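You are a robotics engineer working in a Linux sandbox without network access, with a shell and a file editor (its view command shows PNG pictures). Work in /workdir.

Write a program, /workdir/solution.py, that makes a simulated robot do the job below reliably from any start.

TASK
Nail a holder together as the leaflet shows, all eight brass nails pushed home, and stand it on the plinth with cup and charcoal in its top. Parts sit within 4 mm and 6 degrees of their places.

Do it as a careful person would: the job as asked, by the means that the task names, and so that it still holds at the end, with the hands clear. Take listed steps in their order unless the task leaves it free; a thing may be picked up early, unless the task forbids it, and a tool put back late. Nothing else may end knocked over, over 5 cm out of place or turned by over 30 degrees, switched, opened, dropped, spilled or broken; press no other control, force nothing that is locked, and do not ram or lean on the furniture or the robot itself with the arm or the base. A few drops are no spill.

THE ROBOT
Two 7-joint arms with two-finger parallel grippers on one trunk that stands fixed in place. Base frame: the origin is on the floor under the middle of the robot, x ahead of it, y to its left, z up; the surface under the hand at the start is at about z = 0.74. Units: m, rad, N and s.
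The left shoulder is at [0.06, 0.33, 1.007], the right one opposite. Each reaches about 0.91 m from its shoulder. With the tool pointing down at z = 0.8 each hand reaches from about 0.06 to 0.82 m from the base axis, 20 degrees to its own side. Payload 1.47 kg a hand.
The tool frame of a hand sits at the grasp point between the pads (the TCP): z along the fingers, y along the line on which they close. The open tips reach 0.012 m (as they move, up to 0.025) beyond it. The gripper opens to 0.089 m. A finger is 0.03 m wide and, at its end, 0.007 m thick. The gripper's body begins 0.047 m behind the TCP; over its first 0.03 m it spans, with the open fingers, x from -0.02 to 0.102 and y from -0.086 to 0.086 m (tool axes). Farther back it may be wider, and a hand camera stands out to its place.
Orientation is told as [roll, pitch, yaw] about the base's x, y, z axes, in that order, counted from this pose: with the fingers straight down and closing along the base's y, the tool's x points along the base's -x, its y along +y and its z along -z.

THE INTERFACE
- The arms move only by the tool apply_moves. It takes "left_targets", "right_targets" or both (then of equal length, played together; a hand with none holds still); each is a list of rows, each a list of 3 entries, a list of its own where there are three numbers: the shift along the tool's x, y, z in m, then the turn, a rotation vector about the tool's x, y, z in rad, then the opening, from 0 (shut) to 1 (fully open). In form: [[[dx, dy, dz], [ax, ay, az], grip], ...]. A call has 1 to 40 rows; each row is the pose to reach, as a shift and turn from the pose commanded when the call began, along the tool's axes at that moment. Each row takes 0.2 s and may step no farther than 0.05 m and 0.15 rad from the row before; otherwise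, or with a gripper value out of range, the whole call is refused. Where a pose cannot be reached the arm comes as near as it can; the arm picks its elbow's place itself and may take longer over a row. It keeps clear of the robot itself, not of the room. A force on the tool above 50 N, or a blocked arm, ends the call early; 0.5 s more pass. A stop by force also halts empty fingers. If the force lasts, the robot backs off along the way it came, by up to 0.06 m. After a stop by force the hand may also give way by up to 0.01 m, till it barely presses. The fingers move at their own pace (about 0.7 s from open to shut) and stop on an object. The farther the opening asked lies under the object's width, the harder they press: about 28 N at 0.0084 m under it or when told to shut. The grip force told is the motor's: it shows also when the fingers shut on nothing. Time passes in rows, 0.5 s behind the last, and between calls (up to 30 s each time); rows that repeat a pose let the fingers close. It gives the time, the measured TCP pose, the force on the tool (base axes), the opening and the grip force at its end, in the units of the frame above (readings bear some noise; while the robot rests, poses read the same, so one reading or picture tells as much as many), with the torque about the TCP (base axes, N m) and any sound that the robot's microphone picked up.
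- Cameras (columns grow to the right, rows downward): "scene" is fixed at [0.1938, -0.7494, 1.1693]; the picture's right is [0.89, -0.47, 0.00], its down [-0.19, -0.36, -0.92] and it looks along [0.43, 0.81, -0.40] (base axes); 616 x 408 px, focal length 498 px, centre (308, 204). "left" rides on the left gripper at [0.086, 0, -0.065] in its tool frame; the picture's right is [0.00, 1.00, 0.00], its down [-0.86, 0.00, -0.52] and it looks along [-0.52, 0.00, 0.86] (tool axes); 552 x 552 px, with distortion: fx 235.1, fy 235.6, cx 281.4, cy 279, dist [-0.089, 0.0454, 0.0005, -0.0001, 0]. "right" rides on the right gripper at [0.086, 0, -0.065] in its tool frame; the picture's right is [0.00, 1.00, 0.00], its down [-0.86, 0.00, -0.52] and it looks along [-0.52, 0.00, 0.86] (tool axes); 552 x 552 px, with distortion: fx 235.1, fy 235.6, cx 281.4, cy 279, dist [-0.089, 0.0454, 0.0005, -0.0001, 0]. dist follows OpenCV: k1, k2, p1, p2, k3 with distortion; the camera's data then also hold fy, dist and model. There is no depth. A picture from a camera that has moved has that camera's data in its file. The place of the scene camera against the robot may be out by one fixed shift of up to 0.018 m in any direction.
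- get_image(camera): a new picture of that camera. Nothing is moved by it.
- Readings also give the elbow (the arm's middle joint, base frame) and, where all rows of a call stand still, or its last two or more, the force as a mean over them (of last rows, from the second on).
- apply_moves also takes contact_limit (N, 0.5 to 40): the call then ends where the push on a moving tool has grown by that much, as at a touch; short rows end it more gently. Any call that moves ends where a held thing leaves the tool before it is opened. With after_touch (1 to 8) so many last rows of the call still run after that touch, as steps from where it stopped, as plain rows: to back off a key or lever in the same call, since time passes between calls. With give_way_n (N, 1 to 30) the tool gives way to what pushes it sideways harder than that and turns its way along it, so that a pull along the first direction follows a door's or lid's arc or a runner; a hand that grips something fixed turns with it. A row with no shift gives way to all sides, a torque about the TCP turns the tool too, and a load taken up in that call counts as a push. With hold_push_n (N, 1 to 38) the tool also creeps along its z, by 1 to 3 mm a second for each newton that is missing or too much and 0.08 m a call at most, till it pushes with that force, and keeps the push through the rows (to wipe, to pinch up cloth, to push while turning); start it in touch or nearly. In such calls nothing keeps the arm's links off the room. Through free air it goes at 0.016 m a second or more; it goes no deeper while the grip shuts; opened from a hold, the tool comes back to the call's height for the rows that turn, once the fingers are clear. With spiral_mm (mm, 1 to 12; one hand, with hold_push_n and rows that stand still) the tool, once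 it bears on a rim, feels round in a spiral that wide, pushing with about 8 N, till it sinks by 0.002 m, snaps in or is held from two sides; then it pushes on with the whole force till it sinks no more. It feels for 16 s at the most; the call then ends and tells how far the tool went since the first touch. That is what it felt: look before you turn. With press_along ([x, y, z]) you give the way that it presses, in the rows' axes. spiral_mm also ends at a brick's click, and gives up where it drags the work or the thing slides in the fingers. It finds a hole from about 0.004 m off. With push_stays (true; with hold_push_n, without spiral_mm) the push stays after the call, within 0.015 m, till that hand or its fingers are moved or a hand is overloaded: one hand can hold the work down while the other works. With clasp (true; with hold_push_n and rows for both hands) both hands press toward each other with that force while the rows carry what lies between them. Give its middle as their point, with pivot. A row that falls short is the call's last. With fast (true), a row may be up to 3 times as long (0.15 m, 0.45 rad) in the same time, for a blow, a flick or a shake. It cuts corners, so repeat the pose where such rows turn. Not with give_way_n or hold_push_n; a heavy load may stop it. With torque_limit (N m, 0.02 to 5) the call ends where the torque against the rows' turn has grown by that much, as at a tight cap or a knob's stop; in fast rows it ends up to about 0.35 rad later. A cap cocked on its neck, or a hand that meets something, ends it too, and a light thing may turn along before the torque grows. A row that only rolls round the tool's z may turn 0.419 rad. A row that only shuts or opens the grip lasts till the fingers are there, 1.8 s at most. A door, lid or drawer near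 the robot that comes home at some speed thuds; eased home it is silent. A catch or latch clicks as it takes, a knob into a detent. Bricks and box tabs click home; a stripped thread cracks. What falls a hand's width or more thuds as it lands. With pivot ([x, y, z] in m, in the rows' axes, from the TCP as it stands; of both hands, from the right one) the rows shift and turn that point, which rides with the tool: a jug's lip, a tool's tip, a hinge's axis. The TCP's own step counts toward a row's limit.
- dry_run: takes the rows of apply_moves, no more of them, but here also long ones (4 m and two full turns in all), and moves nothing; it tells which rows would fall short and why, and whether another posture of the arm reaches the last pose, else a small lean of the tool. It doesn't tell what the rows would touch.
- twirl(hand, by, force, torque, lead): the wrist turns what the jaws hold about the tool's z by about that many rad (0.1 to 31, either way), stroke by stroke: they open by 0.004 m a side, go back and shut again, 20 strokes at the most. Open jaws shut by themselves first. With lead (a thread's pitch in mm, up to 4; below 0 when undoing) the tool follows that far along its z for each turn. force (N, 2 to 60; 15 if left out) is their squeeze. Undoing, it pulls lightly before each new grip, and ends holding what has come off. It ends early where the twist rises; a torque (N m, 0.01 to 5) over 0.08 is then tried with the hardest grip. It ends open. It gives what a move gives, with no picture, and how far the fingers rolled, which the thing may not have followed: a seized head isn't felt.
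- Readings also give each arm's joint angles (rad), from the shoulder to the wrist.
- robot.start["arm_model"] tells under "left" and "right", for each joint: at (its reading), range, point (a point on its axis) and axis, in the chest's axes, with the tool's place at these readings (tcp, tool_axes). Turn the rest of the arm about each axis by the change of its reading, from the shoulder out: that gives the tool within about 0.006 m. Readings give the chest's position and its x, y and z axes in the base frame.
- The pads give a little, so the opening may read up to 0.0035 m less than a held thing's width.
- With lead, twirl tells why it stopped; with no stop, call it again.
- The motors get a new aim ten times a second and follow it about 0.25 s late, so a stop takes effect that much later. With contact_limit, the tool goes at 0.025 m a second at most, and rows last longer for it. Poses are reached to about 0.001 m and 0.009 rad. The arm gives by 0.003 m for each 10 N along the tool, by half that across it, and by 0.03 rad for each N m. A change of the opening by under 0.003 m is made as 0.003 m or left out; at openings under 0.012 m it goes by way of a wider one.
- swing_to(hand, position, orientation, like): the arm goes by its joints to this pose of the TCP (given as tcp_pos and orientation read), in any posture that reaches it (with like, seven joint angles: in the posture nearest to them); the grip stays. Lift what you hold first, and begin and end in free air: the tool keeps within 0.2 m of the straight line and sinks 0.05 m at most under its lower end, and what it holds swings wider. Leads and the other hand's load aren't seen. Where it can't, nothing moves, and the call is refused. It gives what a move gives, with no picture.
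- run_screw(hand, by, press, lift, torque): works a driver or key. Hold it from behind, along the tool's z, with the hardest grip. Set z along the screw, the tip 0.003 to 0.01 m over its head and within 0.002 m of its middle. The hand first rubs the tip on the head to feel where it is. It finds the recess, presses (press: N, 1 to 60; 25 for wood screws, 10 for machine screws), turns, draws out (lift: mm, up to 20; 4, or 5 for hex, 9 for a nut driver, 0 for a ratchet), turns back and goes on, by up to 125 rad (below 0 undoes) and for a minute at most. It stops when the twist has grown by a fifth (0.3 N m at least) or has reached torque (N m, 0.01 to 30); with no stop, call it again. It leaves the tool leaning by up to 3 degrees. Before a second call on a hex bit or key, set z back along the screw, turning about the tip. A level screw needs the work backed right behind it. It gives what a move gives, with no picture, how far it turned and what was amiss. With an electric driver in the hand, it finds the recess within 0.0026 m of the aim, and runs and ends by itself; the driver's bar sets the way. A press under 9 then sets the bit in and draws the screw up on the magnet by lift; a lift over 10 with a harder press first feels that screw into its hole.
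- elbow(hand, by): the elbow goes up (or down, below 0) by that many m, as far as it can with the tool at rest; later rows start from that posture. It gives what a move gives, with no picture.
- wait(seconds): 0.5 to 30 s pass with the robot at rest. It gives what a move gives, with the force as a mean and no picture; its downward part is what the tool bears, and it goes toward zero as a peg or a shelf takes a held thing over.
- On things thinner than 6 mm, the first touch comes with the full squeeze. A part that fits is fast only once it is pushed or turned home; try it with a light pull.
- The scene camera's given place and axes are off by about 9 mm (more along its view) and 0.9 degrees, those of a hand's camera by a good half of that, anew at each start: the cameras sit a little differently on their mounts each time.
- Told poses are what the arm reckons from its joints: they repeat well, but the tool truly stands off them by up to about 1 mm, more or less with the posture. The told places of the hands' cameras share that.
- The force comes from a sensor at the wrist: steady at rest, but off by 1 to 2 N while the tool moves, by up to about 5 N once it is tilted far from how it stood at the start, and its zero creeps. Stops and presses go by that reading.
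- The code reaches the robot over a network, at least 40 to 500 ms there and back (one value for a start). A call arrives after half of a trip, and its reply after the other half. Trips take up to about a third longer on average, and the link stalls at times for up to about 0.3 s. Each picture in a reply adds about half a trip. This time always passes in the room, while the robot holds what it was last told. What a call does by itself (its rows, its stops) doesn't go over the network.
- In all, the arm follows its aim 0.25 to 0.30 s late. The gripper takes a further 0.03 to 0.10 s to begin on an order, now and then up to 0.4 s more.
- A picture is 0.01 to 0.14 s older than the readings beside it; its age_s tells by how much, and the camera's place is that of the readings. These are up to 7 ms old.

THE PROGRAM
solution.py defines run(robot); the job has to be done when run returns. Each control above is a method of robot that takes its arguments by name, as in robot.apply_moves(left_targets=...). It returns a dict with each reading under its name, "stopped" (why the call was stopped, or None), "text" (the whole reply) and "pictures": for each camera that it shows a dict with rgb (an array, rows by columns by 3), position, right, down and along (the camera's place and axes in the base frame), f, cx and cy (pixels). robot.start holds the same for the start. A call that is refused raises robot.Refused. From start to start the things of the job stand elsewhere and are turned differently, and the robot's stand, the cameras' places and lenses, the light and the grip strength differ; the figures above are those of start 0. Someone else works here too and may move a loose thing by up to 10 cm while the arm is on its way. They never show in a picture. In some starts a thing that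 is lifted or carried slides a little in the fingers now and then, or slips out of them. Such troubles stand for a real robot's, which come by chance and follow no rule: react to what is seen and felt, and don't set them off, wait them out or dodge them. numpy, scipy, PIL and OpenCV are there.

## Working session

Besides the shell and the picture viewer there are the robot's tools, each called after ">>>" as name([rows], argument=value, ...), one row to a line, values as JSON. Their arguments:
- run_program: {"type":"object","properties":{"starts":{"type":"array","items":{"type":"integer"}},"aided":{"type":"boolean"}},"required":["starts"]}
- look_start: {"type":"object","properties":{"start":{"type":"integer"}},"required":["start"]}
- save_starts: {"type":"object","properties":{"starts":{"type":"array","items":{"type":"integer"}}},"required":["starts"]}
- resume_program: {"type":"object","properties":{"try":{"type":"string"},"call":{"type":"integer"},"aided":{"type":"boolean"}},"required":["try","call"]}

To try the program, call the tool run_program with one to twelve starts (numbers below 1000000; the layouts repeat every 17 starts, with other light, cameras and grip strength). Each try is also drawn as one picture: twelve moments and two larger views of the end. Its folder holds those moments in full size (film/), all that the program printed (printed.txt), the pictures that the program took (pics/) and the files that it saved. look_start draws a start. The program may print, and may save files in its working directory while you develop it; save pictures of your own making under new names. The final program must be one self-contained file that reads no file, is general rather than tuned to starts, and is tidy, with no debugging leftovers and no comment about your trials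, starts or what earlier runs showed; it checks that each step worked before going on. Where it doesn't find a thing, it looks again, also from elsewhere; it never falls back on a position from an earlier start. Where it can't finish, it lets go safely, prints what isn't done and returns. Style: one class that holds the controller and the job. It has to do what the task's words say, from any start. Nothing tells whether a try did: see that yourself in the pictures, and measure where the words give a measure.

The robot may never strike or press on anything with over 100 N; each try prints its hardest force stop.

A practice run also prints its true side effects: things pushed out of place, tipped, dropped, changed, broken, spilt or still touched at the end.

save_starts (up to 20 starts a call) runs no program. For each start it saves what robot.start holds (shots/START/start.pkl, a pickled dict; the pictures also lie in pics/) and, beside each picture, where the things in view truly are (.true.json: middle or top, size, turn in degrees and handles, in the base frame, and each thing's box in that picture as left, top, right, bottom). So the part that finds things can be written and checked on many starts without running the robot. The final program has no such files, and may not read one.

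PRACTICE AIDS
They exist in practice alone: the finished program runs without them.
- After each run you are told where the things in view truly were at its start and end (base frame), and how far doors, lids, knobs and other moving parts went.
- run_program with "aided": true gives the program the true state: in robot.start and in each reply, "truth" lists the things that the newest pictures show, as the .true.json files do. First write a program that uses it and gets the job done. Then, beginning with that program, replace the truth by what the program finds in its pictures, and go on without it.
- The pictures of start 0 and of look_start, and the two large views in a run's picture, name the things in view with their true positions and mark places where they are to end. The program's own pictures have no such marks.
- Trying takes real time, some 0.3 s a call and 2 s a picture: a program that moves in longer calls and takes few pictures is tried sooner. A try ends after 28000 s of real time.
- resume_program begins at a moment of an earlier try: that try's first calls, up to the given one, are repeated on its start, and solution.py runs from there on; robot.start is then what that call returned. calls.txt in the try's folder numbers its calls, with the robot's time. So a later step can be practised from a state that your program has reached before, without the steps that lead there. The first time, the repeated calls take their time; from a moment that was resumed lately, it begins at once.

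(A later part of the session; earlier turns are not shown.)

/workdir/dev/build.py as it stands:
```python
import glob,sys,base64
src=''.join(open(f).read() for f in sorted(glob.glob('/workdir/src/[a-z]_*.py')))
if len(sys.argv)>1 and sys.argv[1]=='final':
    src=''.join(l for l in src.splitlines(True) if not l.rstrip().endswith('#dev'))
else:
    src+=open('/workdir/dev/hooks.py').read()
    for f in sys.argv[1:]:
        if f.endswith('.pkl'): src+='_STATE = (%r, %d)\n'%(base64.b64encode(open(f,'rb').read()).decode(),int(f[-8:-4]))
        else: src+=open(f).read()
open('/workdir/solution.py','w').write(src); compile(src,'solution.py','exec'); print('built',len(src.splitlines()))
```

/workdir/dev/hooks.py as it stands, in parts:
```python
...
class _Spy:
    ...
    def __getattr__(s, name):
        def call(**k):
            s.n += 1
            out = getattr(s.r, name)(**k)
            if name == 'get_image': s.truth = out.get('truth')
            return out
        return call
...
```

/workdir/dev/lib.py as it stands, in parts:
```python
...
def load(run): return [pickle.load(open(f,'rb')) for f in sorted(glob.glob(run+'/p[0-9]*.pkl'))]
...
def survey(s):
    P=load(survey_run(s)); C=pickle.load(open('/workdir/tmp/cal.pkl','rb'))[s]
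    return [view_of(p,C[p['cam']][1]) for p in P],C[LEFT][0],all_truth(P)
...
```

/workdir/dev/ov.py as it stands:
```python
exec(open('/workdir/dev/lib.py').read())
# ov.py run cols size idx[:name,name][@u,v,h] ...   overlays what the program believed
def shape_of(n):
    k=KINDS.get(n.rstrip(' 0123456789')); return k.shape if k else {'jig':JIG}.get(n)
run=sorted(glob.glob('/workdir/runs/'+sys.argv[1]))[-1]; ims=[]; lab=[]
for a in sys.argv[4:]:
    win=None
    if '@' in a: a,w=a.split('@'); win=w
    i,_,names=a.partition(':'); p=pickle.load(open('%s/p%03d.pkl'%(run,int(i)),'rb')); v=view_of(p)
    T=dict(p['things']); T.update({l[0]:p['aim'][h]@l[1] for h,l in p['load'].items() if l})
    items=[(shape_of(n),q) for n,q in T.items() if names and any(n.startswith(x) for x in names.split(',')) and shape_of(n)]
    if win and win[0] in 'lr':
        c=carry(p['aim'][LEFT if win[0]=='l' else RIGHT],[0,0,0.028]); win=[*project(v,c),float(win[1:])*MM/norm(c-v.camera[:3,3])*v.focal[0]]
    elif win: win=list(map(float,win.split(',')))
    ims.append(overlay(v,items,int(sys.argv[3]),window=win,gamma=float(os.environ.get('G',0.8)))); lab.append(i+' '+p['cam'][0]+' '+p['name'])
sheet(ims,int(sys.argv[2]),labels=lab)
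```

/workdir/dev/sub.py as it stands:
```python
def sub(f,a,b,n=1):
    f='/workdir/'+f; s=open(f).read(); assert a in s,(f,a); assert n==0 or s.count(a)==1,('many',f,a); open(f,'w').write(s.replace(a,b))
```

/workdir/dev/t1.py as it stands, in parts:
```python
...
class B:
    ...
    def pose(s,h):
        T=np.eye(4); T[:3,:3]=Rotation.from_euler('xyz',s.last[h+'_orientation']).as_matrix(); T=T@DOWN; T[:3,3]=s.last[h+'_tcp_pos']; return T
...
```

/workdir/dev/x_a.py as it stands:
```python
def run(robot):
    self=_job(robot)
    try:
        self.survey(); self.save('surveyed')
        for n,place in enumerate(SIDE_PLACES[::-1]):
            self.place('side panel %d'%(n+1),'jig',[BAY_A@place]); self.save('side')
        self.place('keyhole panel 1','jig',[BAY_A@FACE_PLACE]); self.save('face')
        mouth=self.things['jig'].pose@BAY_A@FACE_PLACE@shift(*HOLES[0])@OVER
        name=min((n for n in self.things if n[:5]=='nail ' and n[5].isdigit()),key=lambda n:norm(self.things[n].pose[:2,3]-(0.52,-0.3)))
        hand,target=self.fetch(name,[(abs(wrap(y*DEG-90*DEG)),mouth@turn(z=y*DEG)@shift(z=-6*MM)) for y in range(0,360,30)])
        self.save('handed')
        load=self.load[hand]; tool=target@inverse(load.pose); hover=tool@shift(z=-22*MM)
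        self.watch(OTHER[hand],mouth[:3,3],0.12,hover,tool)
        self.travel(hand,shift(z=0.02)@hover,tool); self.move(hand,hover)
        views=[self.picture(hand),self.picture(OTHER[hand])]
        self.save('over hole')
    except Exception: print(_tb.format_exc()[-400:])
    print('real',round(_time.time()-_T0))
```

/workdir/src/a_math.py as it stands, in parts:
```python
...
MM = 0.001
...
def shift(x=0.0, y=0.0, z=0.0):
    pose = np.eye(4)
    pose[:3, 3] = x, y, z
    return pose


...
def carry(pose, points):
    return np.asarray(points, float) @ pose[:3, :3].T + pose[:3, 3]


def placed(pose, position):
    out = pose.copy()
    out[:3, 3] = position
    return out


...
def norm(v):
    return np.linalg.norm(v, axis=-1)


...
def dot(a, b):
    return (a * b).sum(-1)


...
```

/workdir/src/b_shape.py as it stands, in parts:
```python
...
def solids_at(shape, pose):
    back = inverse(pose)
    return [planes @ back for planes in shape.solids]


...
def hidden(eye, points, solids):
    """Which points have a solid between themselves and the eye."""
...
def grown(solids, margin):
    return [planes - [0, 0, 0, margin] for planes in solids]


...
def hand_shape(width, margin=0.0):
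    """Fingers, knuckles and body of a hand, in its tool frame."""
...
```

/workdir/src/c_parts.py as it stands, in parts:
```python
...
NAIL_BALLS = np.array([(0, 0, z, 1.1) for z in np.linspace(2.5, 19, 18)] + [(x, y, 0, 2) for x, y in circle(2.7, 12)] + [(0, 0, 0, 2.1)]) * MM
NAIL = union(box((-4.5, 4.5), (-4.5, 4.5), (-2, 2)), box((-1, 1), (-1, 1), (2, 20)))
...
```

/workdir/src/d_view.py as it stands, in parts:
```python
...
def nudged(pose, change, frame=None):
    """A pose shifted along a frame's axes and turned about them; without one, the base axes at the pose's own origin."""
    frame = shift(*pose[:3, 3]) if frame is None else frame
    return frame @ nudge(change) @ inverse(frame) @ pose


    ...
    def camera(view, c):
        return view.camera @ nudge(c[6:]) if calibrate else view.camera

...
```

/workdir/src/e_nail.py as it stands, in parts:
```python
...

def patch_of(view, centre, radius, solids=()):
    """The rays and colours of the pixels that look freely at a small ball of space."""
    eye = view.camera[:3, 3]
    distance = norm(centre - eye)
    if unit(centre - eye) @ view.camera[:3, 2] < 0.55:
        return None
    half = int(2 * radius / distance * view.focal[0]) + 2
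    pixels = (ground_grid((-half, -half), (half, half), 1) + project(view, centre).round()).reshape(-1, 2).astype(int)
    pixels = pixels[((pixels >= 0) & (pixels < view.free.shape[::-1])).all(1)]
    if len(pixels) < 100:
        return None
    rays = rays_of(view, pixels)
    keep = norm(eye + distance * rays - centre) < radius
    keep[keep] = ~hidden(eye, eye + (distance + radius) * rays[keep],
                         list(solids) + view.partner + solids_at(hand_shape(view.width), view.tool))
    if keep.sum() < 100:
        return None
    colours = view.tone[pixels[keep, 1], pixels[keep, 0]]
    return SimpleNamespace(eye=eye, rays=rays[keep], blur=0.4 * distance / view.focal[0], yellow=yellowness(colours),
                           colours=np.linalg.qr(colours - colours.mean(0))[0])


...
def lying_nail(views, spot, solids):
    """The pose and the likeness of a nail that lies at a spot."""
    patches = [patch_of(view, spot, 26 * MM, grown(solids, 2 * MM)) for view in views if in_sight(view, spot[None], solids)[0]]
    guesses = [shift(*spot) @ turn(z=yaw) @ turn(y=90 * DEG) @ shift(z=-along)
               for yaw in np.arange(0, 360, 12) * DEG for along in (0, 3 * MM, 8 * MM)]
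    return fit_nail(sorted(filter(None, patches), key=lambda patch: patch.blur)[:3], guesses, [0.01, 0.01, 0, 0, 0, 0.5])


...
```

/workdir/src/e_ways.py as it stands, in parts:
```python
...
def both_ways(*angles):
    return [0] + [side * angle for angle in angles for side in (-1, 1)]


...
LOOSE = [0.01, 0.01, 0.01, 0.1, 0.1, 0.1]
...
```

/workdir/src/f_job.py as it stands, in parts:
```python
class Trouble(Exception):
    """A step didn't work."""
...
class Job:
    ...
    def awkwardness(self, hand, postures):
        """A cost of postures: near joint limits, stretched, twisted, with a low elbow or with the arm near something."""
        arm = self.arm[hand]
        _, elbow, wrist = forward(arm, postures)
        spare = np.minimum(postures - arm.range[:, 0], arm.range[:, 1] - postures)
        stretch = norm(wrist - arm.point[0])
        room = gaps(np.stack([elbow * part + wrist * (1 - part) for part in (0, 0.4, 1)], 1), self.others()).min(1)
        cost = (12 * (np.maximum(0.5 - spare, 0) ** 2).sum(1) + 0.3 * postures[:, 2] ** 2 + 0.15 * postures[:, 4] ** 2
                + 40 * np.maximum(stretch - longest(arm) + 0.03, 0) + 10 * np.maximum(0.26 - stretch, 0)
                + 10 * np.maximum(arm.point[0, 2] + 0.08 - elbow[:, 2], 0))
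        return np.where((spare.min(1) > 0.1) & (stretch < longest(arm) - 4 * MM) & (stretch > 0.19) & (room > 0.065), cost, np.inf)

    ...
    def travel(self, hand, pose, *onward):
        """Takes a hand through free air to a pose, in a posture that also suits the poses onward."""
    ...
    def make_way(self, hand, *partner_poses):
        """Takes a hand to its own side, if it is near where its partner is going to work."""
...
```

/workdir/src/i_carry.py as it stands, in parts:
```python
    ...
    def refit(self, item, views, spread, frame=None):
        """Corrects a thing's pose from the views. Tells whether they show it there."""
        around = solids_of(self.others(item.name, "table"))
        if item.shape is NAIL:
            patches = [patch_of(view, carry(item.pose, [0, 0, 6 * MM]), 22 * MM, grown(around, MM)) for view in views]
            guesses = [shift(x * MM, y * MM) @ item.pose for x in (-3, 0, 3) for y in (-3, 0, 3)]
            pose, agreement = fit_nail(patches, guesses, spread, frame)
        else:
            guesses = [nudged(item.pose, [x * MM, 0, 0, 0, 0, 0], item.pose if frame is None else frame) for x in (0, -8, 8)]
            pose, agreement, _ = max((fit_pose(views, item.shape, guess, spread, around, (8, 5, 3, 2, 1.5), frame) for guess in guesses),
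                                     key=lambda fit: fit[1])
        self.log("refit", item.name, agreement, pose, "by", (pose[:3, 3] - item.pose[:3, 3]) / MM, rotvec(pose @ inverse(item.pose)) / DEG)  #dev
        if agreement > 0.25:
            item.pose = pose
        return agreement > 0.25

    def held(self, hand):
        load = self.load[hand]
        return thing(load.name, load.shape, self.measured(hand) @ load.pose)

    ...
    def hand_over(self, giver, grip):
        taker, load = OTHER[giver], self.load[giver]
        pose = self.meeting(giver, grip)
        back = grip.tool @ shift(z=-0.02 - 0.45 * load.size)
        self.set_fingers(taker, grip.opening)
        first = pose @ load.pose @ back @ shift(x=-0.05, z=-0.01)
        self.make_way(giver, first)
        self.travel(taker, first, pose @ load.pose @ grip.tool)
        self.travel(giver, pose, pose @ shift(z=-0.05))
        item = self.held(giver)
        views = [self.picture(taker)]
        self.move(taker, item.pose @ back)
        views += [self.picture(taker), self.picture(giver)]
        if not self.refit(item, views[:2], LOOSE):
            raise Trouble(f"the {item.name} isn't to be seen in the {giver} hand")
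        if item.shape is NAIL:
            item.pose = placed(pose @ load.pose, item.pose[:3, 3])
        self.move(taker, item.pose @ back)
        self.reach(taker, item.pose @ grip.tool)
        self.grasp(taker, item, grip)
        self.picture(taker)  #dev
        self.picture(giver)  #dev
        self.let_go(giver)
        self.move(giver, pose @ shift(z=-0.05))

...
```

>>> run_program(starts=[9,0,1,5], aided=true)

```text
start 9: the program ran to its end; ended at 189 s after 92 calls; force stops 0; side effects: hj nail5 is still touched; picture: runs/010_start9/film.png
truly, at the start (base frame, m): small plinth middle [0.553, -0.188, 0.76], turned -77.0 degrees; drilled side panel middle [0.414, 0.326, 0.78], turned -104.0 degrees; drilled side panel middle [0.367, 0.338, 0.78], turned -104.0 degrees; drilled keyhole panel middle [0.558, 0.344, 0.764], turned 170.0 degrees; drilled keyhole panel middle [0.58, 0.467, 0.764], turned 170.0 degrees; tin cup middle [0.642, -0.362, 0.76], turned 169.0 degrees; charcoal tablet middle [0.455, -0.393, 0.748], turned 168.0 degrees; brass dome nail middle [0.387, 0.049, 0.744], turned 7.0 degrees; brass dome nail middle [0.411, -0.363, 0.744], turned 56.0 degrees; brass dome nail middle [0.351, 0.01, 0.744], turned -23.0 degrees; brass dome nail middle [0.353, -0.35, 0.744], turned 29.0 degrees; brass dome nail middle [0.342, -0.306, 0.744], turned -82.0 degrees; brass dome nail middle [0.39, -0.083, 0.744], turned -47.0 degrees; nail block middle [0.412, -0.22, 0.746], turned -90.0 degrees; leaflet middle [0.746, 0.04, 0.873], turned -90.0 degrees; slotted block middle [0.39, 0.332, 0.754], turned -104.0 degrees
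truly, at the end (base frame, m): small plinth middle [0.553, -0.188, 0.76], turned -77.0 degrees; drilled side panel middle [0.533, 0.107, 0.802], turned 175.0 degrees; drilled keyhole panel middle [0.533, 0.145, 0.834], turned -180.0 degrees; tin cup middle [0.642, -0.362, 0.76], turned 169.0 degrees; charcoal tablet middle [0.455, -0.393, 0.748], turned 168.0 degrees; brass dome nail middle [0.387, 0.049, 0.744], turned 7.0 degrees; brass dome nail middle [0.351, 0.01, 0.744], turned -23.0 degrees; brass dome nail middle [0.353, -0.35, 0.744], turned 29.0 degrees; brass dome nail middle [0.395, -0.087, 0.893], turned -99.0 degrees; brass dome nail middle [0.342, -0.306, 0.744], turned -82.0 degrees; brass dome nail middle [0.39, -0.083, 0.744], turned -47.0 degrees; nail block middle [0.412, -0.22, 0.746], turned -90.0 degrees; leaflet middle [0.746, 0.04, 0.873], turned -90.0 degrees; slotted block middle [0.391, 0.332, 0.754], turned -104.0 degrees
^^^^^^^^^^^^^^^^^^^^^^^^^^^^^^^^^^^^^^^^^^^^^^^^^^^^^^^^^^^^^^^^^^^^^^^^^^^^^^^^^^^^^^^^^^
  File "solution.py", line 1401, in fetch
    self.hand_over(pick.hand, put.grip)
    ~~~~~~~~~~~~~~^^^^^^^^^^^^^^^^^^^^^
  File "solution.py", line 1380, in hand_over
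    raise Trouble(f"the {item.name} isn't to be seen in the {giver} hand")
<run_path>.Trouble: the nail 8 isn't to be seen in the right hand

real 229

start 0: the program ran to its end; ended at 202 s after 95 calls; force stops 0; side effects: hj nail7 is still touched; picture: runs/010_start0/film.png
truly, at the start (base frame, m): small plinth middle [0.582, -0.112, 0.76], turned -143.0 degrees; drilled side panel middle [0.466, 0.355, 0.78], turned -90.0 degrees; drilled side panel middle [0.418, 0.355, 0.78], turned -90.0 degrees; drilled keyhole panel middle [0.603, 0.369, 0.764], turned 173.0 degrees; drilled keyhole panel middle [0.618, 0.493, 0.764], turned 173.0 degrees; tin cup middle [0.433, -0.009, 0.76], turned 56.0 degrees; charcoal tablet middle [0.487, -0.308, 0.748], turned 15.0 degrees; brass dome nail middle [0.419, -0.341, 0.744], turned 139.0 degrees; brass dome nail middle [0.769, -0.264, 0.744], turned -87.0 degrees; brass dome nail middle [0.659, -0.259, 0.744], turned 104.0 degrees; brass dome nail middle [0.396, 0.097, 0.744], turned -157.0 degrees; brass dome nail middle [0.663, -0.347, 0.744], turned -26.0 degrees; brass dome nail middle [0.427, 0.167, 0.744], turned 12.0 degrees; brass dome nail middle [0.605, -0.25, 0.744], turned -136.0 degrees; nail block middle [0.462, -0.17, 0.746], turned -90.0 degrees; slotted block middle [0.442, 0.355, 0.754], turned -90.0 degrees
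truly, at the end (base frame, m): small plinth middle [0.582, -0.112, 0.76], turned -143.0 degrees; drilled side panel middle [0.583, 0.157, 0.802], turned 175.0 degrees; drilled keyhole panel middle [0.603, 0.369, 0.764], turned 173.0 degrees; drilled keyhole panel middle [0.583, 0.194, 0.834], turned -180.0 degrees; tin cup middle [0.433, -0.009, 0.76], turned 56.0 degrees; charcoal tablet middle [0.487, -0.308, 0.748], turned 15.0 degrees; brass dome nail middle [0.419, -0.341, 0.744], turned 139.0 degrees; brass dome nail middle [0.769, -0.264, 0.744], turned -87.0 degrees; brass dome nail middle [0.659, -0.259, 0.744], turned 104.0 degrees; brass dome nail middle [0.663, -0.347, 0.744], turned -26.0 degrees; brass dome nail middle [0.445, -0.088, 0.893], turned -107.0 degrees; nail block middle [0.462, -0.17, 0.746], turned -90.0 degrees; leaflet middle [0.79, 0.081, 0.873], turned -90.0 degrees; slotted block middle [0.441, 0.355, 0.754], turned -91.0 degrees
^^^^^^^^^^^^^^^^^^^^^^^^^^^^^^^^^^^^^^^^^^^^^^^^^^^^^^^^^^^^^^^^^^^^^^^^^^^^^^^^^^^^^^^^^^
  File "solution.py", line 1401, in fetch
    self.hand_over(pick.hand, put.grip)
    ~~~~~~~~~~~~~~^^^^^^^^^^^^^^^^^^^^^
  File "solution.py", line 1380, in hand_over
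    raise Trouble(f"the {item.name} isn't to be seen in the {giver} hand")
<run_path>.Trouble: the nail 6 isn't to be seen in the right hand

real 234

start 1: the program ran to its end; ended at 233 s after 106 calls; force stops 0; side effects: hj nail2 is still touched; picture: runs/010_start1/film.png
truly, at the start (base frame, m): small plinth middle [0.607, -0.075, 0.76], turned -90.0 degrees; drilled side panel middle [0.441, 0.482, 0.78], turned -88.0 degrees; drilled side panel middle [0.393, 0.481, 0.78], turned -88.0 degrees; drilled keyhole panel middle [0.702, 0.436, 0.764], turned -152.0 degrees; drilled keyhole panel middle [0.642, 0.546, 0.764], turned -152.0 degrees; tin cup middle [0.574, -0.222, 0.76], turned 88.0 degrees; charcoal tablet middle [0.461, -0.274, 0.748], turned -50.0 degrees; brass dome nail middle [0.4, 0.079, 0.744], turned -108.0 degrees; brass dome nail middle [0.522, -0.311, 0.744], turned 138.0 degrees; brass dome nail middle [0.524, -0.069, 0.744], turned -119.0 degrees; brass dome nail middle [0.389, -0.226, 0.744], turned -62.0 degrees; brass dome nail middle [0.393, 0.031, 0.744], turned -4.0 degrees; brass dome nail middle [0.468, 0.051, 0.744], turned -33.0 degrees; nail block middle [0.462, -0.12, 0.746], turned -90.0 degrees; leaflet middle [0.798, 0.123, 0.873], turned -91.0 degrees
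truly, at the end (base frame, m): small plinth middle [0.607, -0.075, 0.76], turned -90.0 degrees; drilled side panel middle [0.583, 0.283, 0.802], turned -175.0 degrees; drilled side panel middle [0.582, 0.208, 0.802], turned 175.0 degrees; drilled keyhole panel middle [0.702, 0.437, 0.764], turned -152.0 degrees; drilled keyhole panel middle [0.584, 0.245, 0.834], turned 180.0 degrees; tin cup middle [0.574, -0.222, 0.76], turned 88.0 degrees; charcoal tablet middle [0.461, -0.274, 0.748], turned -50.0 degrees; brass dome nail middle [0.4, 0.079, 0.744], turned -108.0 degrees; brass dome nail middle [0.448, -0.088, 0.835], turned -111.0 degrees; brass dome nail middle [0.524, -0.069, 0.744], turned -119.0 degrees; brass dome nail middle [0.389, -0.226, 0.744], turned -62.0 degrees; brass dome nail middle [0.644, -0.007, 0.744], turned 178.0 degrees; brass dome nail middle [0.393, 0.031, 0.744], turned -4.0 degrees; brass dome nail middle [0.468, 0.051, 0.744], turned -33.0 degrees; nail block middle [0.462, -0.12, 0.746], turned -90.0 degrees; leaflet middle [0.798, 0.123, 0.873], turned -91.0 degrees
^^^^^^^^
  File "solution.py", line 1401, in fetch
    self.hand_over(pick.hand, put.grip)
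    ~~~~~~~~~~~~~~^^^^^^^^^^^^^^^^^^^^^
  File "solution.py", line 1385, in hand_over
    self.grasp(taker, item, grip)
    ~~~~~~~~~~^^^^^^^^^^^^^^^^^^^
  File "solution.py", line 1339, in grasp
    raise Trouble(f"the {hand} hand missed the {item.name}")
<run_path>.Trouble: the left hand missed the nail 7

real 254

start 5: the program ran to its end; ended at 206 s after 101 calls; force stops 0; side effects: hj nail6 is still touched; picture: runs/010_start5/film.png
truly, at the start (base frame, m): small plinth middle [0.504, -0.115, 0.76], turned 163.0 degrees; drilled side panel middle [0.352, 0.428, 0.78], turned -81.0 degrees; drilled side panel middle [0.304, 0.421, 0.78], turned -81.0 degrees; drilled keyhole panel middle [0.474, 0.342, 0.764], turned 180.0 degrees; drilled keyhole panel middle [0.475, 0.467, 0.764], turned 180.0 degrees; tin cup middle [0.49, -0.268, 0.76], turned -102.0 degrees; charcoal tablet middle [0.566, -0.285, 0.748], turned 1.0 degrees; brass dome nail middle [0.336, -0.018, 0.744], turned 91.0 degrees; brass dome nail middle [0.281, 0.126, 0.744], turned -56.0 degrees; brass dome nail middle [0.29, -0.113, 0.744], turned 168.0 degrees; brass dome nail middle [0.288, 0.015, 0.744], turned -150.0 degrees; brass dome nail middle [0.337, -0.072, 0.744], turned 64.0 degrees; brass dome nail middle [0.355, -0.322, 0.744], turned 171.0 degrees; brass dome nail middle [0.381, -0.107, 0.744], turned 59.0 degrees; leaflet middle [0.694, 0.096, 0.873], turned -92.0 degrees; nail block middle [0.361, -0.243, 0.746], turned -90.0 degrees
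truly, at the end (base frame, m): small plinth middle [0.504, -0.115, 0.76], turned 163.0 degrees; drilled side panel middle [0.483, 0.233, 0.802], turned -175.0 degrees; drilled side panel middle [0.483, 0.157, 0.802], turned 176.0 degrees; drilled keyhole panel middle [0.474, 0.342, 0.764], turned 180.0 degrees; drilled keyhole panel middle [0.483, 0.195, 0.834], turned 180.0 degrees; tin cup middle [0.49, -0.268, 0.76], turned -102.0 degrees; charcoal tablet middle [0.566, -0.285, 0.748], turned 1.0 degrees; brass dome nail middle [0.336, -0.018, 0.744], turned 91.0 degrees; brass dome nail middle [0.281, 0.126, 0.744], turned -56.0 degrees; brass dome nail middle [0.29, -0.113, 0.744], turned 168.0 degrees; brass dome nail middle [0.478, -0.14, 0.941], turned -144.0 degrees; brass dome nail middle [0.381, -0.107, 0.744], turned 59.0 degrees; nail block middle [0.361, -0.243, 0.746], turned -90.0 degrees; leaflet middle [0.694, 0.096, 0.873], turned -92.0 degrees
line 1401, in fetch
    self.hand_over(pick.hand, put.grip)
    ~~~~~~~~~~~~~~^^^^^^^^^^^^^^^^^^^^^
  File "solution.py", line 1374, in hand_over
    self.travel(giver, pose, pose @ shift(z=-0.05))
    ~~~~~~~~~~~^^^^^^^^^^^^^^^^^^^^^^^^^^^^^^^^^^^^
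  File "solution.py", line 1056, in travel
    raise Trouble(f"the {hand} arm finds no free way")
<run_path>.Trouble: the right arm finds no free way

real 242
```

```bash
cd /workdir && sed -n '/STATE.*side/,$p' runs/010_start1/log.txt | cut -c1-200 | tail -n 70; for s in 0 9 5; do grep -v ' \. ' runs/010_start$s/log.txt | cut -c1-200 | tail -n 7; done;  grep pic runs/010_start{0,9}/log.txt | grep hand_over
```

```text
#50 129s   . swing r <[583.5 79.9 888.6] [2.3 -40.7 71.2]> e [-0.3 -0.4 -0.6] F [0.9 0.8 1.5] w 88.8 0.1 q [0 0.6 0.6 1.9 0.5 0.3 1.9]
#51 131s   . swing r <[542.3 121.5 929.9] [0.4 -59.8 64.4]> e [-0.6 0.7 -0.1] F [2.3 1.2 2.4] w 88.8 0.1 q [-0.3 0.8 1 2.1 -0.1 -0.3 2.5]
#52 134s   . swing l <[514.4 376.1 945] [-1.6 2.3 -136]> e [-0.3 1.1 0.2] F [0.8 -0.2 -0.6] w 7.6 27.8 q [0.2 -0 -0.2 2.1 -0.1 1 0.7]
#53 136s   . swing l <[583 207.7 925.7] [0.1 0.2 175.3]> e [-0.2 0.4 -0.5] F [0.7 -0.5 -0.6] w 7.6 27.8 q [0.2 0.3 0.1 1.8 -0 1 0.2]
#54 136s   . pic 19 l put<place
#55 136s   . pic 20 r put<place
#55 136s base 0.7819 <[-0.2 -0.3 0.2] [-0 0 0]> 0.7356 <[-0.7 -0.5 -0.6] [0 0.1 0.1]>
#55 136s refit side panel 2 0.8101 <[582.9 207.6 891.9] [-0.1 -0.2 -4.7]> by [-0.2278 0.0195 0.3438] [-0.0029 -0.0346 0.0001]
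#56 140s   . move l <[583.4 206.5 920.6] [0.1 0.2 175.4]> e [0.1 -0.5 -0.6] F [0.8 -0.2 -0.4] w 7.6 27.5
#57 145s   . move l <[582.6 207.8 836.2] [-0.2 -0.2 175.4]> e [-0.2 0.2 0.5] F [0.7 -0.2 0.2] w 7.6 27.9
#58 146s   . move l <[582.5 207.8 836.2] [-0.2 -0.2 175.4]> e [-0.3 0.2 0.5] F [0.7 0 -0.2] w 23.5 0
#59 148s   . move l <[583 206.9 886.9] [-0.2 -0.1 175.4]> e [-0.3 -0.1 0.8] F [0.4 -0.1 -0.3] w 23.5 0.1
#60 149s   . move l <[583.1 206.9 886.5] [-0.2 -0.2 175.4]> e [-0.2 -0.1 0.4] F [0.5 0 -0.3] w 88.3 0.1
#61 149s   . pic 21 l put<place
#62 149s   . pic 22 r put<place
#62 149s refit side panel 2 0.9003 <[583.2 208.4 801.5] [0.6 0.2 -4.6]> by [-0.0269 1.1172 -0.5258] [0.5735 0.1088 0.1269]
#62 149s === STATE 62 side
#62 149s fetch keyhole panel 1 left 0.2526 <[621.2 535 775.9] [-0 -0 -151.5]> left 0.3894 <[558.5 245.1 844.6] [-0 3.5 -180]>
#63 154s   . swing l <[629 362.6 903.5] [0.1 -0.1 -167.9]> e [0.5 -1 0.2] F [0.4 -0.1 -0.5] w 88.3 0 q [-0 0.4 -0 1.7 0 1 0.1]
#64 155s   . swing l <[621.3 534.7 815.6] [0 0.2 -151.3]> e [0.1 -0.3 -0.3] F [0.3 -0.2 -0.4] w 88.3 0.1 q [-0.3 0.6 -0 1.7 0 0.9 0.1]
#65 155s   . pic 23 l take<fetch
#65 155s refit keyhole panel 1 0.9364 <[642.1 546.4 763.6] [0 0 28.5]> by [-0.2246 -0.0772 -0.165] [-0.0082 0.0141 0.0214]
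#66 158s   . move l <[621.1 535.1 816.3] [-0.1 0.2 -151.4]> e [0.1 0.2 0.4] F [0 -0.4 -0.2] w 88.3 0.1
#67 161s   . move l <[620.9 535 775.1] [-0.1 0.2 -151.4]> e [-0.1 0.1 -0.6] F [0.6 -0.5 -0.5] w 88.3 0.1
#68 163s   . move l <[620.6 535.1 776.2] [0.2 0.1 -151.4]> e [-0.4 0.2 0.5] F [0.2 0 -0.2] w 81.3 27.7
#69 166s   . move l <[620.9 535.2 815.9] [0.1 0.2 -151.4]> e [-0.1 0.3 0.2] F [0.4 0.1 -0.8] w 81.3 28.4
#70 169s   . swing r <[628.8 119 971] [-0.5 -59.9 110.5]> e [-0.3 0.1 -0.1] F [1.5 -0.3 0] w 88.8 0.1 q [0 1 0.8 1 0.4 1.2 1.5]
#71 171s   . swing l <[612 382.4 899.9] [0.4 1.8 -165.4]> e [-0.2 1.4 -0.3] F [0.4 0 -0.6] w 81.3 27.5 q [-0.1 0.3 0 1.8 -0 1 0.2]
#72 173s   . swing l <[558.2 245.8 874.5] [0 3.7 -179.9]> e [0 0.7 -0.5] F [0.4 -0.3 -1] w 81.3 28 q [0.1 0.2 0.1 2.1 -0 0.8 0.2]
#73 173s   . pic 24 l put<place
#74 173s   . pic 25 r put<place
#74 173s base 0.7289 <[0.4 -0.1 -0.1] [-0 0 0]> 0.7701 <[-0.4 -0.5 -0.2] [0 0 0]>
#74 173s refit keyhole panel 1 0.8398 <[583.7 246 863.6] [-0 -3.3 0.3]> by [0.4297 0.1539 0.1536] [-0.0046 0.4039 0.1992]
#75 176s   . move l <[557.8 245.1 870.5] [0.1 3.7 179.8]> e [-0.3 0.2 0.5] F [0.5 -0.1 -1.1] w 81.3 28
#76 179s   . move l <[558.9 244.7 844.6] [0 4.1 179.9]> e [0.5 -0.1 1.4] F [-0.5 0.4 2.1] w 81.3 28
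#77 180s   . move l <[558.7 244.7 843.3] [0 4.1 179.9]> e [0.3 -0.1 0.1] F [0.7 -0.4 -0.4] w 88.8 0
#78 182s   . move l <[558.3 244.8 894.9] [0 4.1 179.9]> e [0.2 -0.1 0.3] F [0.6 -0.4 -0.9] w 88.8 0.1
#79 182s   . pic 26 l put<place
#80 182s   . pic 27 r put<place
#80 182s refit keyhole panel 1 0.8475 <[584.1 244.5 833.8] [-0 -3.5 -0.1]> by [0.9211 -0.6245 -0.1168] [-0.0494 0.0955 -0.1844]
#80 182s === STATE 80 face
#80 182s fetch nail 7 right 0.0331 <[511.2 -301.4 765.5] [0 0 -42.3]> left 1.5166 <[531.4 211.4 862.1] [-0 3.5 -180]>
#81 193s   . swing r <[510.9 -301.1 805.3] [0 0 -42.1]> e [-0.3 0.3 -0.2] F [-0.2 0.4 0.1] w 88.8 0 q [-0.1 0.2 0.2 2.3 -0.1 0.6 -2.3]
#82 193s   . pic 28 r take<fetch
#82 193s refit nail 7 0.9228 <[528.6 -316.9 744.3] [0.1 90 138.7]> by [0.7967 -0.3368 -0.1515] [0.0045 0.0051 0.9177]
#83 195s   . move r <[511.8 -301.7 805.3] [0 0 -41.5]> e [0 0.3 -0.2] F [-0.1 0.5 0.4] w 7.6 0.1
#84 198s   . move r <[511.9 -302.1 765.4] [0 0 -41.5]> e [0.1 -0.1 0.1] F [0.1 0.3 0.4] w 7.6 0.1
#85 200s   . move r <[511.9 -302 765.4] [0 0 -41.5]> e [0.1 0 0.1] F [0.1 0.4 0.5] w 1.9 23.5
#86 202s   . move r <[511.9 -302.2 805.3] [0 0 -41.5]> e [0.1 -0.2 -0] F [0 0.5 0.2] w 1.9 23.5
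#87 204s   . move l <[558.3 244.8 894.7] [0 4.1 179.9]> e [0.2 -0.1 0.1] F [0.8 -0.2 -0.7] w 15.9 0.1
#88 207s   . swing l <[579.4 111.2 920.7] [-32.4 6.8 79.8]> e [-0.1 0 0.2] F [0.8 -0.6 -0.3] w 15.9 0.1 q [0.2 0.1 0.1 2.3 -0.2 0.1 -1.2]
#89 210s   . swing l <[448.8 -38 904.7] [-45 -45.1 0.2]> e [-0.3 0.3 -0.2] F [0.4 -0.3 -0.3] w 15.9 0 q [0.6 0.3 -0 2.6 -0.5 -0.8 -2.4]
#90 213s   . swing r <[508.7 -244 897.8] [9.1 27.7 -142.3]> e [-0 0.6 -0.3] F [1 1.8 1.8] w 1.9 23.5 q [0.4 -0.2 -0.2 2.7 0.2 0.2 -0.6]
#91 213s REFUSED it found no way there; nothing moved
#92 213s REFUSED it found no way there; nothing moved
#93 213s REFUSED it found no way there; nothing moved
#94 218s   . swing r <[497.4 -220.5 915.2] [-27.9 34.5 155.9]> e [-0.2 0.6 0.3] F [1.4 2.7 2.3] w 1.9 24 q [0.4 -0.2 -0.3 2.8 -0.5 -0.2 0.9]
#95 218s REFUSED it found no way there; nothing moved
#96 218s REFUSED it found no way there; nothing moved
#97 221s   . swing r <[490.7 -165.7 917.3] [-47.6 12.5 135.5]> e [-0.2 0.4 -0.3] F [1.8 2.4 2.6] w 1.9 24.6 q [0.2 -0 -0.2 2.7 -1 -0.5 1.8]
#98 222s   . swing r <[444.3 -111.5 838.8] [-54.8 -29.9 125.2]> e [-0.4 0.3 0.3] F [2.2 2 2.5] w 1.6 23.9 q [0.1 0.5 -0 2.7 -0.9 -1.1 2.1]
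#99 222s   . pic 29 l hand_over<fetch
#100 225s   . move l <[418.3 -45.3 865.1] [-45.1 -45 0.2]> e [-0.1 -0.4 0.4] F [0.6 0.3 -0.5] w 15.9 0.2
#101 225s   . pic 30 l hand_over<fetch
#102 225s   . pic 31 r hand_over<fetch
#102 225s refit nail 7 0.5015 <[440.8 -80.9 840.7] [135.1 28.9 71.3]> by [-2.8231 -0.1342 1.2616] [4.8611 7.2192 11.8346]
#103 227s   . move l <[415.3 -45.3 866.3] [-45.1 -45 0.3]> e [-0.3 -0.2 0.3] F [0.5 0.1 -0.6] w 15.9 0.1
#104 230s   . move l <[429.3 -65.8 851.8] [-45.1 -45 0.3]> e [-0.8 -0.1 0.3] F [0.6 0.2 -0.7] w 15.9 0
#105 232s   . move l <[429.5 -64.4 851.5] [-45 -45 0.3]> e [-0.6 1.3 0] F [0.1 2.9 0.5] w 0 21.8
#106 233s   . move l <[430.1 -65.7 851.6] [-45 -45 -0.2]> e [0 -0 0.1] F [0.5 0.3 -0.6] w 15.9 0
#75 164s base 0.7121 <[0.2 -0 0.1] [-0 0.1 -0]> 0.6945 <[0.6 0.1 0.3] [0 0 0]>
#75 164s refit keyhole panel 1 0.7753 <[583.5 193.9 864.3] [0.2 -3.4 0.1]> by [0.7128 0.2103 1.0482] [-0.0329 0.1242 0.3217]
#81 173s refit keyhole panel 1 0.8689 <[583 193.2 834.3] [0 -3.5 -0.2]> by [0.3821 -0.7844 0.3228] [0.0298 0.0596 -0.0478]
#81 173s === STATE 81 face
#81 173s fetch nail 6 right 0.0224 <[593.9 -260.2 765.5] [-0 0 43.8]> left 1.7423 <[530.7 160.4 862.1] [-0 3.5 179.9]>
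#84 180s refit nail 6 0.9327 <[611.6 -243.3 744] [-0.2 90 -135.9]> by [1.521 1.3403 -0.4936] [-0.005 0.0052 0.5215]
#95 200s refit nail 6 -0.0255 <[441.8 -92.4 895] [163.5 47.3 82.7]> by [-0.8074 -11.0722 -4.0675] [-3.6249 3.8562 4.2683]
#73 154s base 0.7147 <[-0.1 -0.3 -0.1] [0 -0 -0]> 0.6507 <[-0.1 -0.3 -0.1] [0 -0 -0.1]>
#73 154s refit keyhole panel 1 0.7717 <[533.1 146 864.4] [0 -3.5 0.2]> by [0.4177 -0.1032 0.8764] [0.0027 -0.0193 0.0282]
#79 162s refit keyhole panel 1 0.8443 <[533 145 833.9] [0.3 -3.5 0.3]> by [-0.2317 -0.32 -0.0926] [0.2922 0.0482 0.163]
#79 162s === STATE 79 face
#79 162s fetch nail 8 right 0.0287 <[538.1 -271 765.5] [0 0 -142.3]> left 1.52 <[481.5 111.6 862.1] [-0 3.5 -179.9]>
#81 169s refit nail 8 0.9196 <[519.9 -285.7 744.3] [-0.6 90 37.3]> by [-0.3917 -0.9525 -0.2132] [0.0055 -0.0073 0.2757]
#92 188s refit nail 8 -0.0007 <[392.1 -87.1 896.6] [154.8 41 67.4]> by [-1.2041 -6.7176 -2.4959] [0.8988 -3.6601 -5.2705]
#93 201s REFUSED it found no way there; nothing moved
#94 201s REFUSED it found no way there; nothing moved
#95 201s REFUSED it found no way there; nothing moved
#96 201s REFUSED it found no way there; nothing moved
#98 204s REFUSED it found no way there; nothing moved
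#99 204s REFUSED it found no way there; nothing moved
#101 206s REFUSED it found no way there; nothing moved
runs/010_start0/log.txt:#92 199s   . pic 29 l hand_over<fetch
runs/010_start0/log.txt:#94 200s   . pic 30 l hand_over<fetch
runs/010_start0/log.txt:#95 200s   . pic 31 r hand_over<fetch
runs/010_start9/log.txt:#89 186s   . pic 29 l hand_over<fetch
runs/010_start9/log.txt:#91 188s   . pic 30 l hand_over<fetch
runs/010_start9/log.txt:#92 188s   . pic 31 r hand_over<fetch
```

```bash
cd /workdir && for s in 1 0 9; do python3 dev/ov.py 010_start$s 4 400 29:nail@r45 30:nail@r45 31:nail@r45 30; cp tmp/m.png tmp/r$s.png; done; python3 -c "
import cv2,numpy as np
cv2.imwrite('tmp/m.png',np.vstack([cv2.imread('tmp/r%d.png'%s) for s in (1,0,9)]))"; tail -n 16 runs/010_start5/log.txt | cut -c1-200; grep -n swing runs/010_start5/calls.txt | tail -n 12 | cut -c1-330
```

```text
#86 187s   . move r <[608.1 -201.1 765.5] [0 0.1 -154.9]> e [0.1 -0 0.3] F [-0.4 0 -0.1] w 7.9 0
#87 188s   . move r <[608.1 -201.1 765.5] [0 0.1 -154.9]> e [0.1 -0 0.3] F [-0.3 0 -0.1] w 2 23.8
#88 191s   . move r <[607.9 -201 805.3] [0 0.1 -154.9]> e [-0.1 0.1 0.1] F [-0.5 0.2 -0.3] w 2 24
#89 193s   . move l <[450.4 195.8 896.1] [0 4 -179.7]> e [-0.1 0.3 0.2] F [-0.3 -0.3 0.2] w 16 0
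#90 196s   . swing l <[406.9 -19.8 917.1] [-22.6 22.9 86.3]> e [0.4 0.2 -0] F [0 -0.3 0.1] w 16 0.1 q [0.9 -0.1 -0.1 2.6 0 0.1 -0.8]
#91 199s   . swing l <[330.8 -39.6 905.3] [-45.1 -44.8 24.9]> e [0.1 0.1 0.4] F [-0.1 -0.2 0.4] w 15.7 0 q [1.8 0.2 -0.4 2.7 1 -0.9 -2.7]
#92 201s   . swing r <[485.3 -237.9 884.9] [26.9 11.3 -95.2]> e [-0 0.2 0.7] F [-0.8 0.1 0.3] w 2 24.1 q [0.6 -0.2 -0.4 2.7 -0.2 0.1 -1.1]
#93 201s REFUSED it found no way there; nothing moved
#94 201s REFUSED it found no way there; nothing moved
#95 201s REFUSED it found no way there; nothing moved
#96 201s REFUSED it found no way there; nothing moved
#97 204s   . swing r <[453.6 -193.7 966.8] [40.7 6.1 -64.2]> e [-0.2 0.5 0.4] F [-1.3 -0.3 0.1] w 2 23.7 q [0.9 -0.6 -0.7 2.8 -0.6 0.2 -1.3]
#98 204s REFUSED it found no way there; nothing moved
#99 204s REFUSED it found no way there; nothing moved
#100 206s   . swing r <[475.5 -160.7 956.2] [46.6 -3.9 -50.8]> e [0.2 0.5 -0.2] F [-2.1 -0.1 0.4] w 2 24.6 q [1 -0.4 -0.9 2.8 -0.9 -0.1 -1.3]
#101 206s REFUSED it found no way there; nothing moved
64:64 146.9 s swing_to
70:70 158.1 s swing_to
71:71 159.8 s swing_to
72:72 162.2 s swing_to
73:73 163.8 s swing_to
82:82 179.9 s swing_to
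83:83 181.7 s swing_to
90:90 195.7 s swing_to
91:91 198.7 s swing_to
92:92 201.1 s swing_to
93:93 203.7 s swing_to
94:94 205.8 s swing_to
```

View /workdir/tmp/m.png

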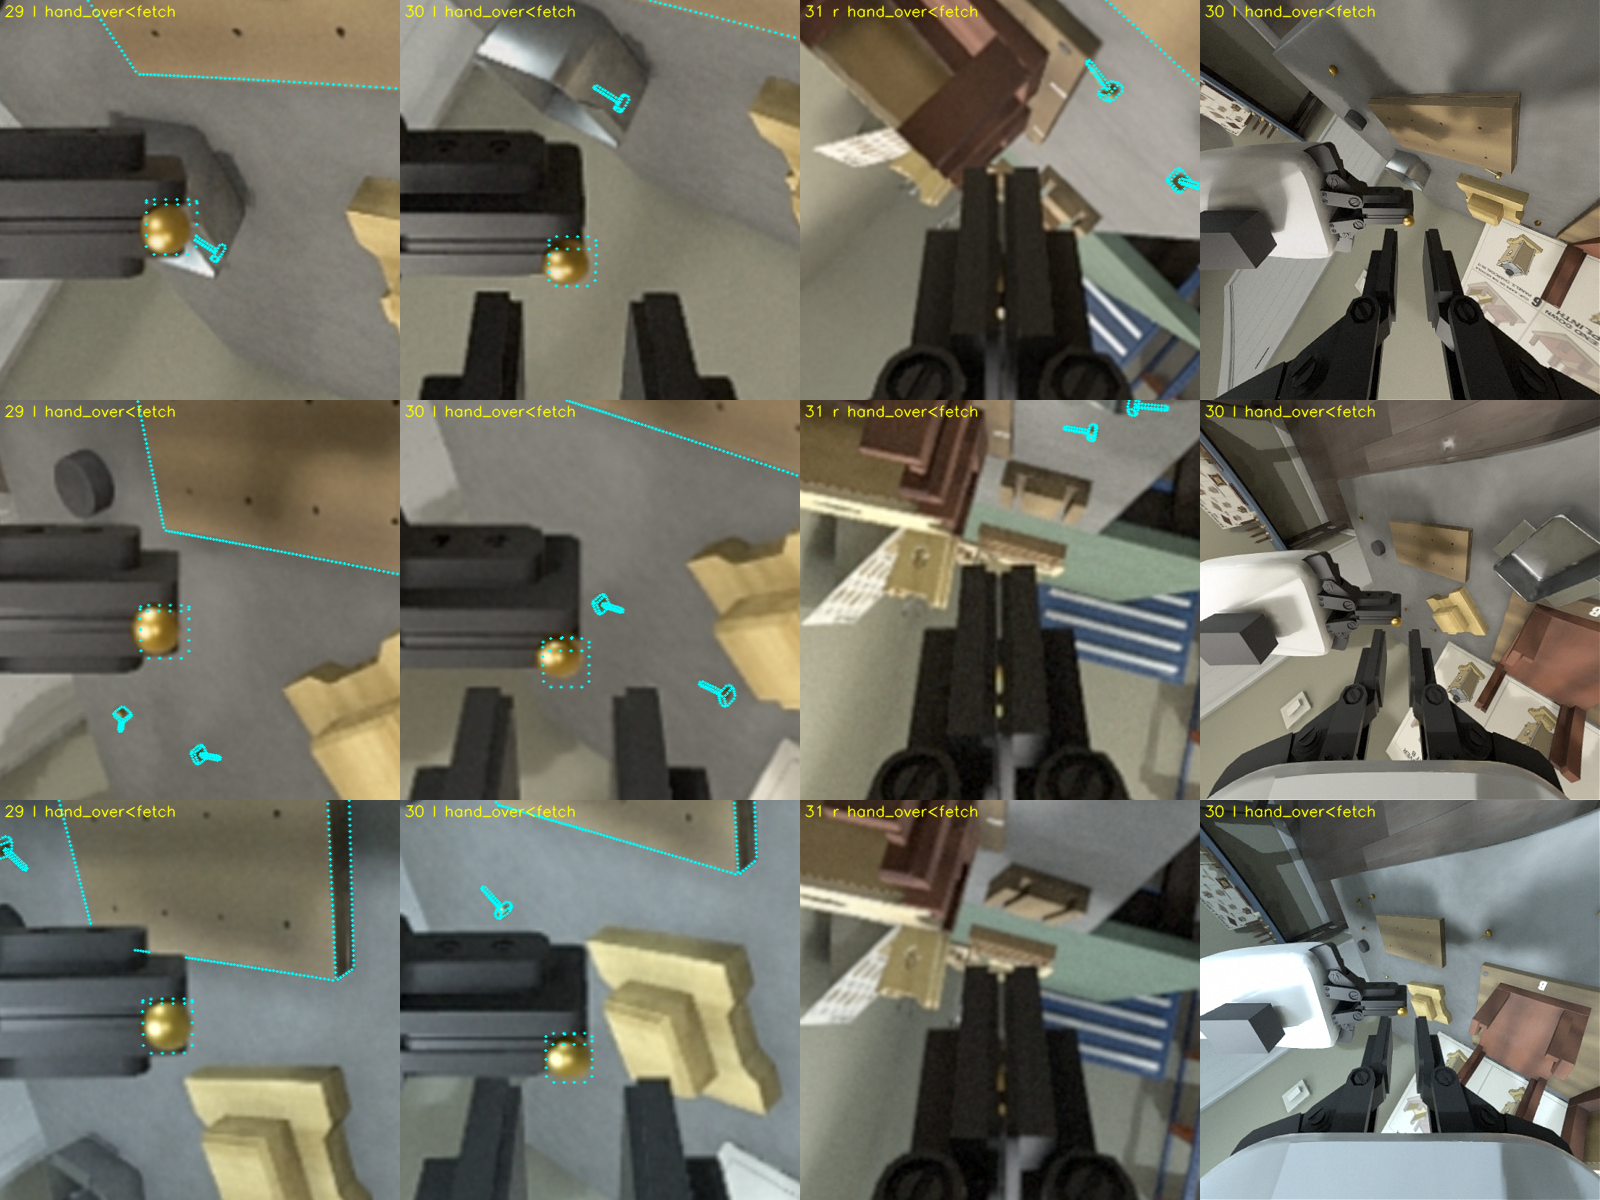

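```bash
cd /workdir && python3 - <<'E'
exec(open('/workdir/dev/sub.py').read())
sub('src/e_nail.py','''def patch_of(view, centre, radius, solids=()):
    """The rays and colours of the pixels that look freely at a small ball of space."""
    eye = view.camera[:3, 3]
    distance = norm(centre - eye)
''','''def patch_of(view, points, radius, solids=()):
    """The rays and colours of the pixels that look at the space round some points, past the hands and clear of the solids."""
    eye, centre = view.camera[:3, 3], points.mean(0)
    distance = norm(centre - eye)
''')
sub('src/e_nail.py',"half = int(2 * radius / distance","half = int(2 * (radius + norm(points - centre).max()) / distance")
sub('src/e_nail.py','''    keep = norm(eye + distance * rays - centre) < radius
    keep[keep] = ~hidden(eye, eye + (distance + radius) * rays[keep],
                         list(solids) + view.partner + solids_at(hand_shape(view.width), view.tool))
''','''    depths = rays @ (points - eye).T
    misses = dot(points - eye, points - eye) - depths ** 2
    ends = eye + rays * np.take_along_axis(depths, misses.argmin(1)[:, None], 1)
    keep = misses.min(1) < radius ** 2
    keep[keep] = ~(hidden(eye, ends[keep], view.partner + solids_at(hand_shape(view.width), view.tool))
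                   | hidden(eye, (ends + radius * rays)[keep], solids))
''')
sub('src/e_nail.py',"patch_of(view, spot, 26 * MM","patch_of(view, spot[None], 26 * MM")
sub('src/i_carry.py','''            patches = [patch_of(view, carry(item.pose, [0, 0, 6 * MM]), 22 * MM, grown(around, MM)) for view in views]
            guesses = [shift(x * MM, y * MM) @ item.pose for x in (-3, 0, 3) for y in (-3, 0, 3)]
''','''            patches = [patch_of(view, carry(item.pose, NAIL_BALLS[:, :3]), 11 * MM, grown(around, MM)) for view in views]
            steps = itertools.product(*[both_ways(3 * MM, 6 * MM) if far > 5 * MM else [0] for far in spread[:3]])
            guesses = [nudged(item.pose, [*step, 0, 0, 0], frame) for step in steps]
''')
sub('src/i_carry.py','''        first = pose @ load.pose @ back @ shift(x=-0.05, z=-0.01)
        self.make_way(giver, first)
        self.travel(taker, first, pose @ load.pose @ grip.tool)
        self.travel(giver, pose, pose @ shift(z=-0.05))
        item = self.held(giver)
''','''        self.make_way(taker, pose)
        self.travel(giver, pose, pose @ shift(z=-0.05))
        item = self.held(giver)
        self.travel(taker, item.pose @ back @ shift(x=-0.05, z=-0.03), item.pose @ grip.tool)
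''')
sub('src/i_carry.py','''views[:2], LOOSE):
            raise Trouble(f"the {item.name} isn't to be seen in the {giver} hand")
        if item.shape is NAIL:
            item.pose = placed(pose @ load.pose, item.pose[:3, 3])
''','''views[:2], [0.01] * 3 + [0] * 3 if item.shape is NAIL else LOOSE):
            raise Trouble(f"the {item.name} isn't to be seen in the {giver} hand")
''')
sub('src/f_job.py',"+ 10 * np.maximum(0.26 - stretch, 0)\n","+ 60 * np.maximum(0.37 - stretch, 0) ** 2\n")
sub('src/f_job.py',"                + 10 * np.maximum(arm.point[0, 2]","                + 0.7 * np.minimum(postures[:, 5], 0) ** 2 + 10 * np.maximum(arm.point[0, 2]")
s=open('/workdir/dev/x_a.py').read()
a=s.index("        self.survey()"); b=s.index("        mouth=")
open('/workdir/dev/x_b.py','w').write(s[:a]+s[b:])
sub('dev/hooks.py',"            s.n += 1\n            out = getattr(s.r, name)(**k)\n","            out = getattr(s.r, name)(**k)\n            s.n += 1\n")
E
ls runs/010_start*/state*; grep -c REFUSED runs/010_start*/log.txt; python3 dev/build.py dev/x_b.py runs/010_start1/state0080.pkl
```

```text
runs/010_start0/state0025.pkl
runs/010_start0/state0043.pkl
runs/010_start0/state0062.pkl
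runs/010_start0/state0081.pkl
runs/010_start1/state0025.pkl
runs/010_start1/state0043.pkl
runs/010_start1/state0062.pkl
runs/010_start1/state0080.pkl
runs/010_start5/state0025.pkl
runs/010_start5/state0042.pkl
runs/010_start5/state0062.pkl
runs/010_start5/state0081.pkl
runs/010_start9/state0025.pkl
runs/010_start9/state0043.pkl
runs/010_start9/state0061.pkl
runs/010_start9/state0079.pkl
runs/010_start0/log.txt:0
runs/010_start1/log.txt:5
runs/010_start5/log.txt:7
runs/010_start9/log.txt:0
built 1501
```

>>> resume_program(try="010_start1", call=80, aided=true)

```text
start 1: the program ran to its end; ended at 245 s after 28 calls; force stops 0; side effects: hj nail2 is still touched; picture: runs/011_start1/film.png
truly, at the start (base frame, m): small plinth middle [0.607, -0.075, 0.76], turned -90.0 degrees; drilled side panel middle [0.441, 0.482, 0.78], turned -88.0 degrees; drilled side panel middle [0.393, 0.481, 0.78], turned -88.0 degrees; drilled keyhole panel middle [0.702, 0.436, 0.764], turned -152.0 degrees; drilled keyhole panel middle [0.642, 0.546, 0.764], turned -152.0 degrees; tin cup middle [0.574, -0.222, 0.76], turned 88.0 degrees; charcoal tablet middle [0.461, -0.274, 0.748], turned -50.0 degrees; brass dome nail middle [0.4, 0.079, 0.744], turned -108.0 degrees; brass dome nail middle [0.522, -0.311, 0.744], turned 138.0 degrees; brass dome nail middle [0.524, -0.069, 0.744], turned -119.0 degrees; brass dome nail middle [0.389, -0.226, 0.744], turned -62.0 degrees; brass dome nail middle [0.393, 0.031, 0.744], turned -4.0 degrees; brass dome nail middle [0.468, 0.051, 0.744], turned -33.0 degrees; nail block middle [0.462, -0.12, 0.746], turned -90.0 degrees; leaflet middle [0.798, 0.123, 0.873], turned -91.0 degrees
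truly, at the end (base frame, m): small plinth middle [0.607, -0.075, 0.76], turned -90.0 degrees; drilled side panel middle [0.583, 0.283, 0.802], turned -175.0 degrees; drilled side panel middle [0.582, 0.208, 0.802], turned 175.0 degrees; drilled keyhole panel middle [0.702, 0.437, 0.764], turned -152.0 degrees; drilled keyhole panel middle [0.584, 0.245, 0.834], turned 180.0 degrees; brass dome nail middle [0.4, 0.079, 0.744], turned -108.0 degrees; brass dome nail middle [0.532, 0.211, 0.855], turned 93.0 degrees; brass dome nail middle [0.524, -0.069, 0.744], turned -119.0 degrees; brass dome nail middle [0.393, 0.031, 0.744], turned -4.0 degrees; brass dome nail middle [0.468, 0.051, 0.744], turned -33.0 degrees; leaflet middle [0.798, 0.123, 0.873], turned -91.0 degrees; nail block middle [0.462, -0.12, 0.746], turned -90.0 degrees; slotted block middle [0.416, 0.481, 0.754], turned -88.0 degrees; panel rest middle [0.673, 0.489, 0.75], turned -62.0 degrees
real 178
```

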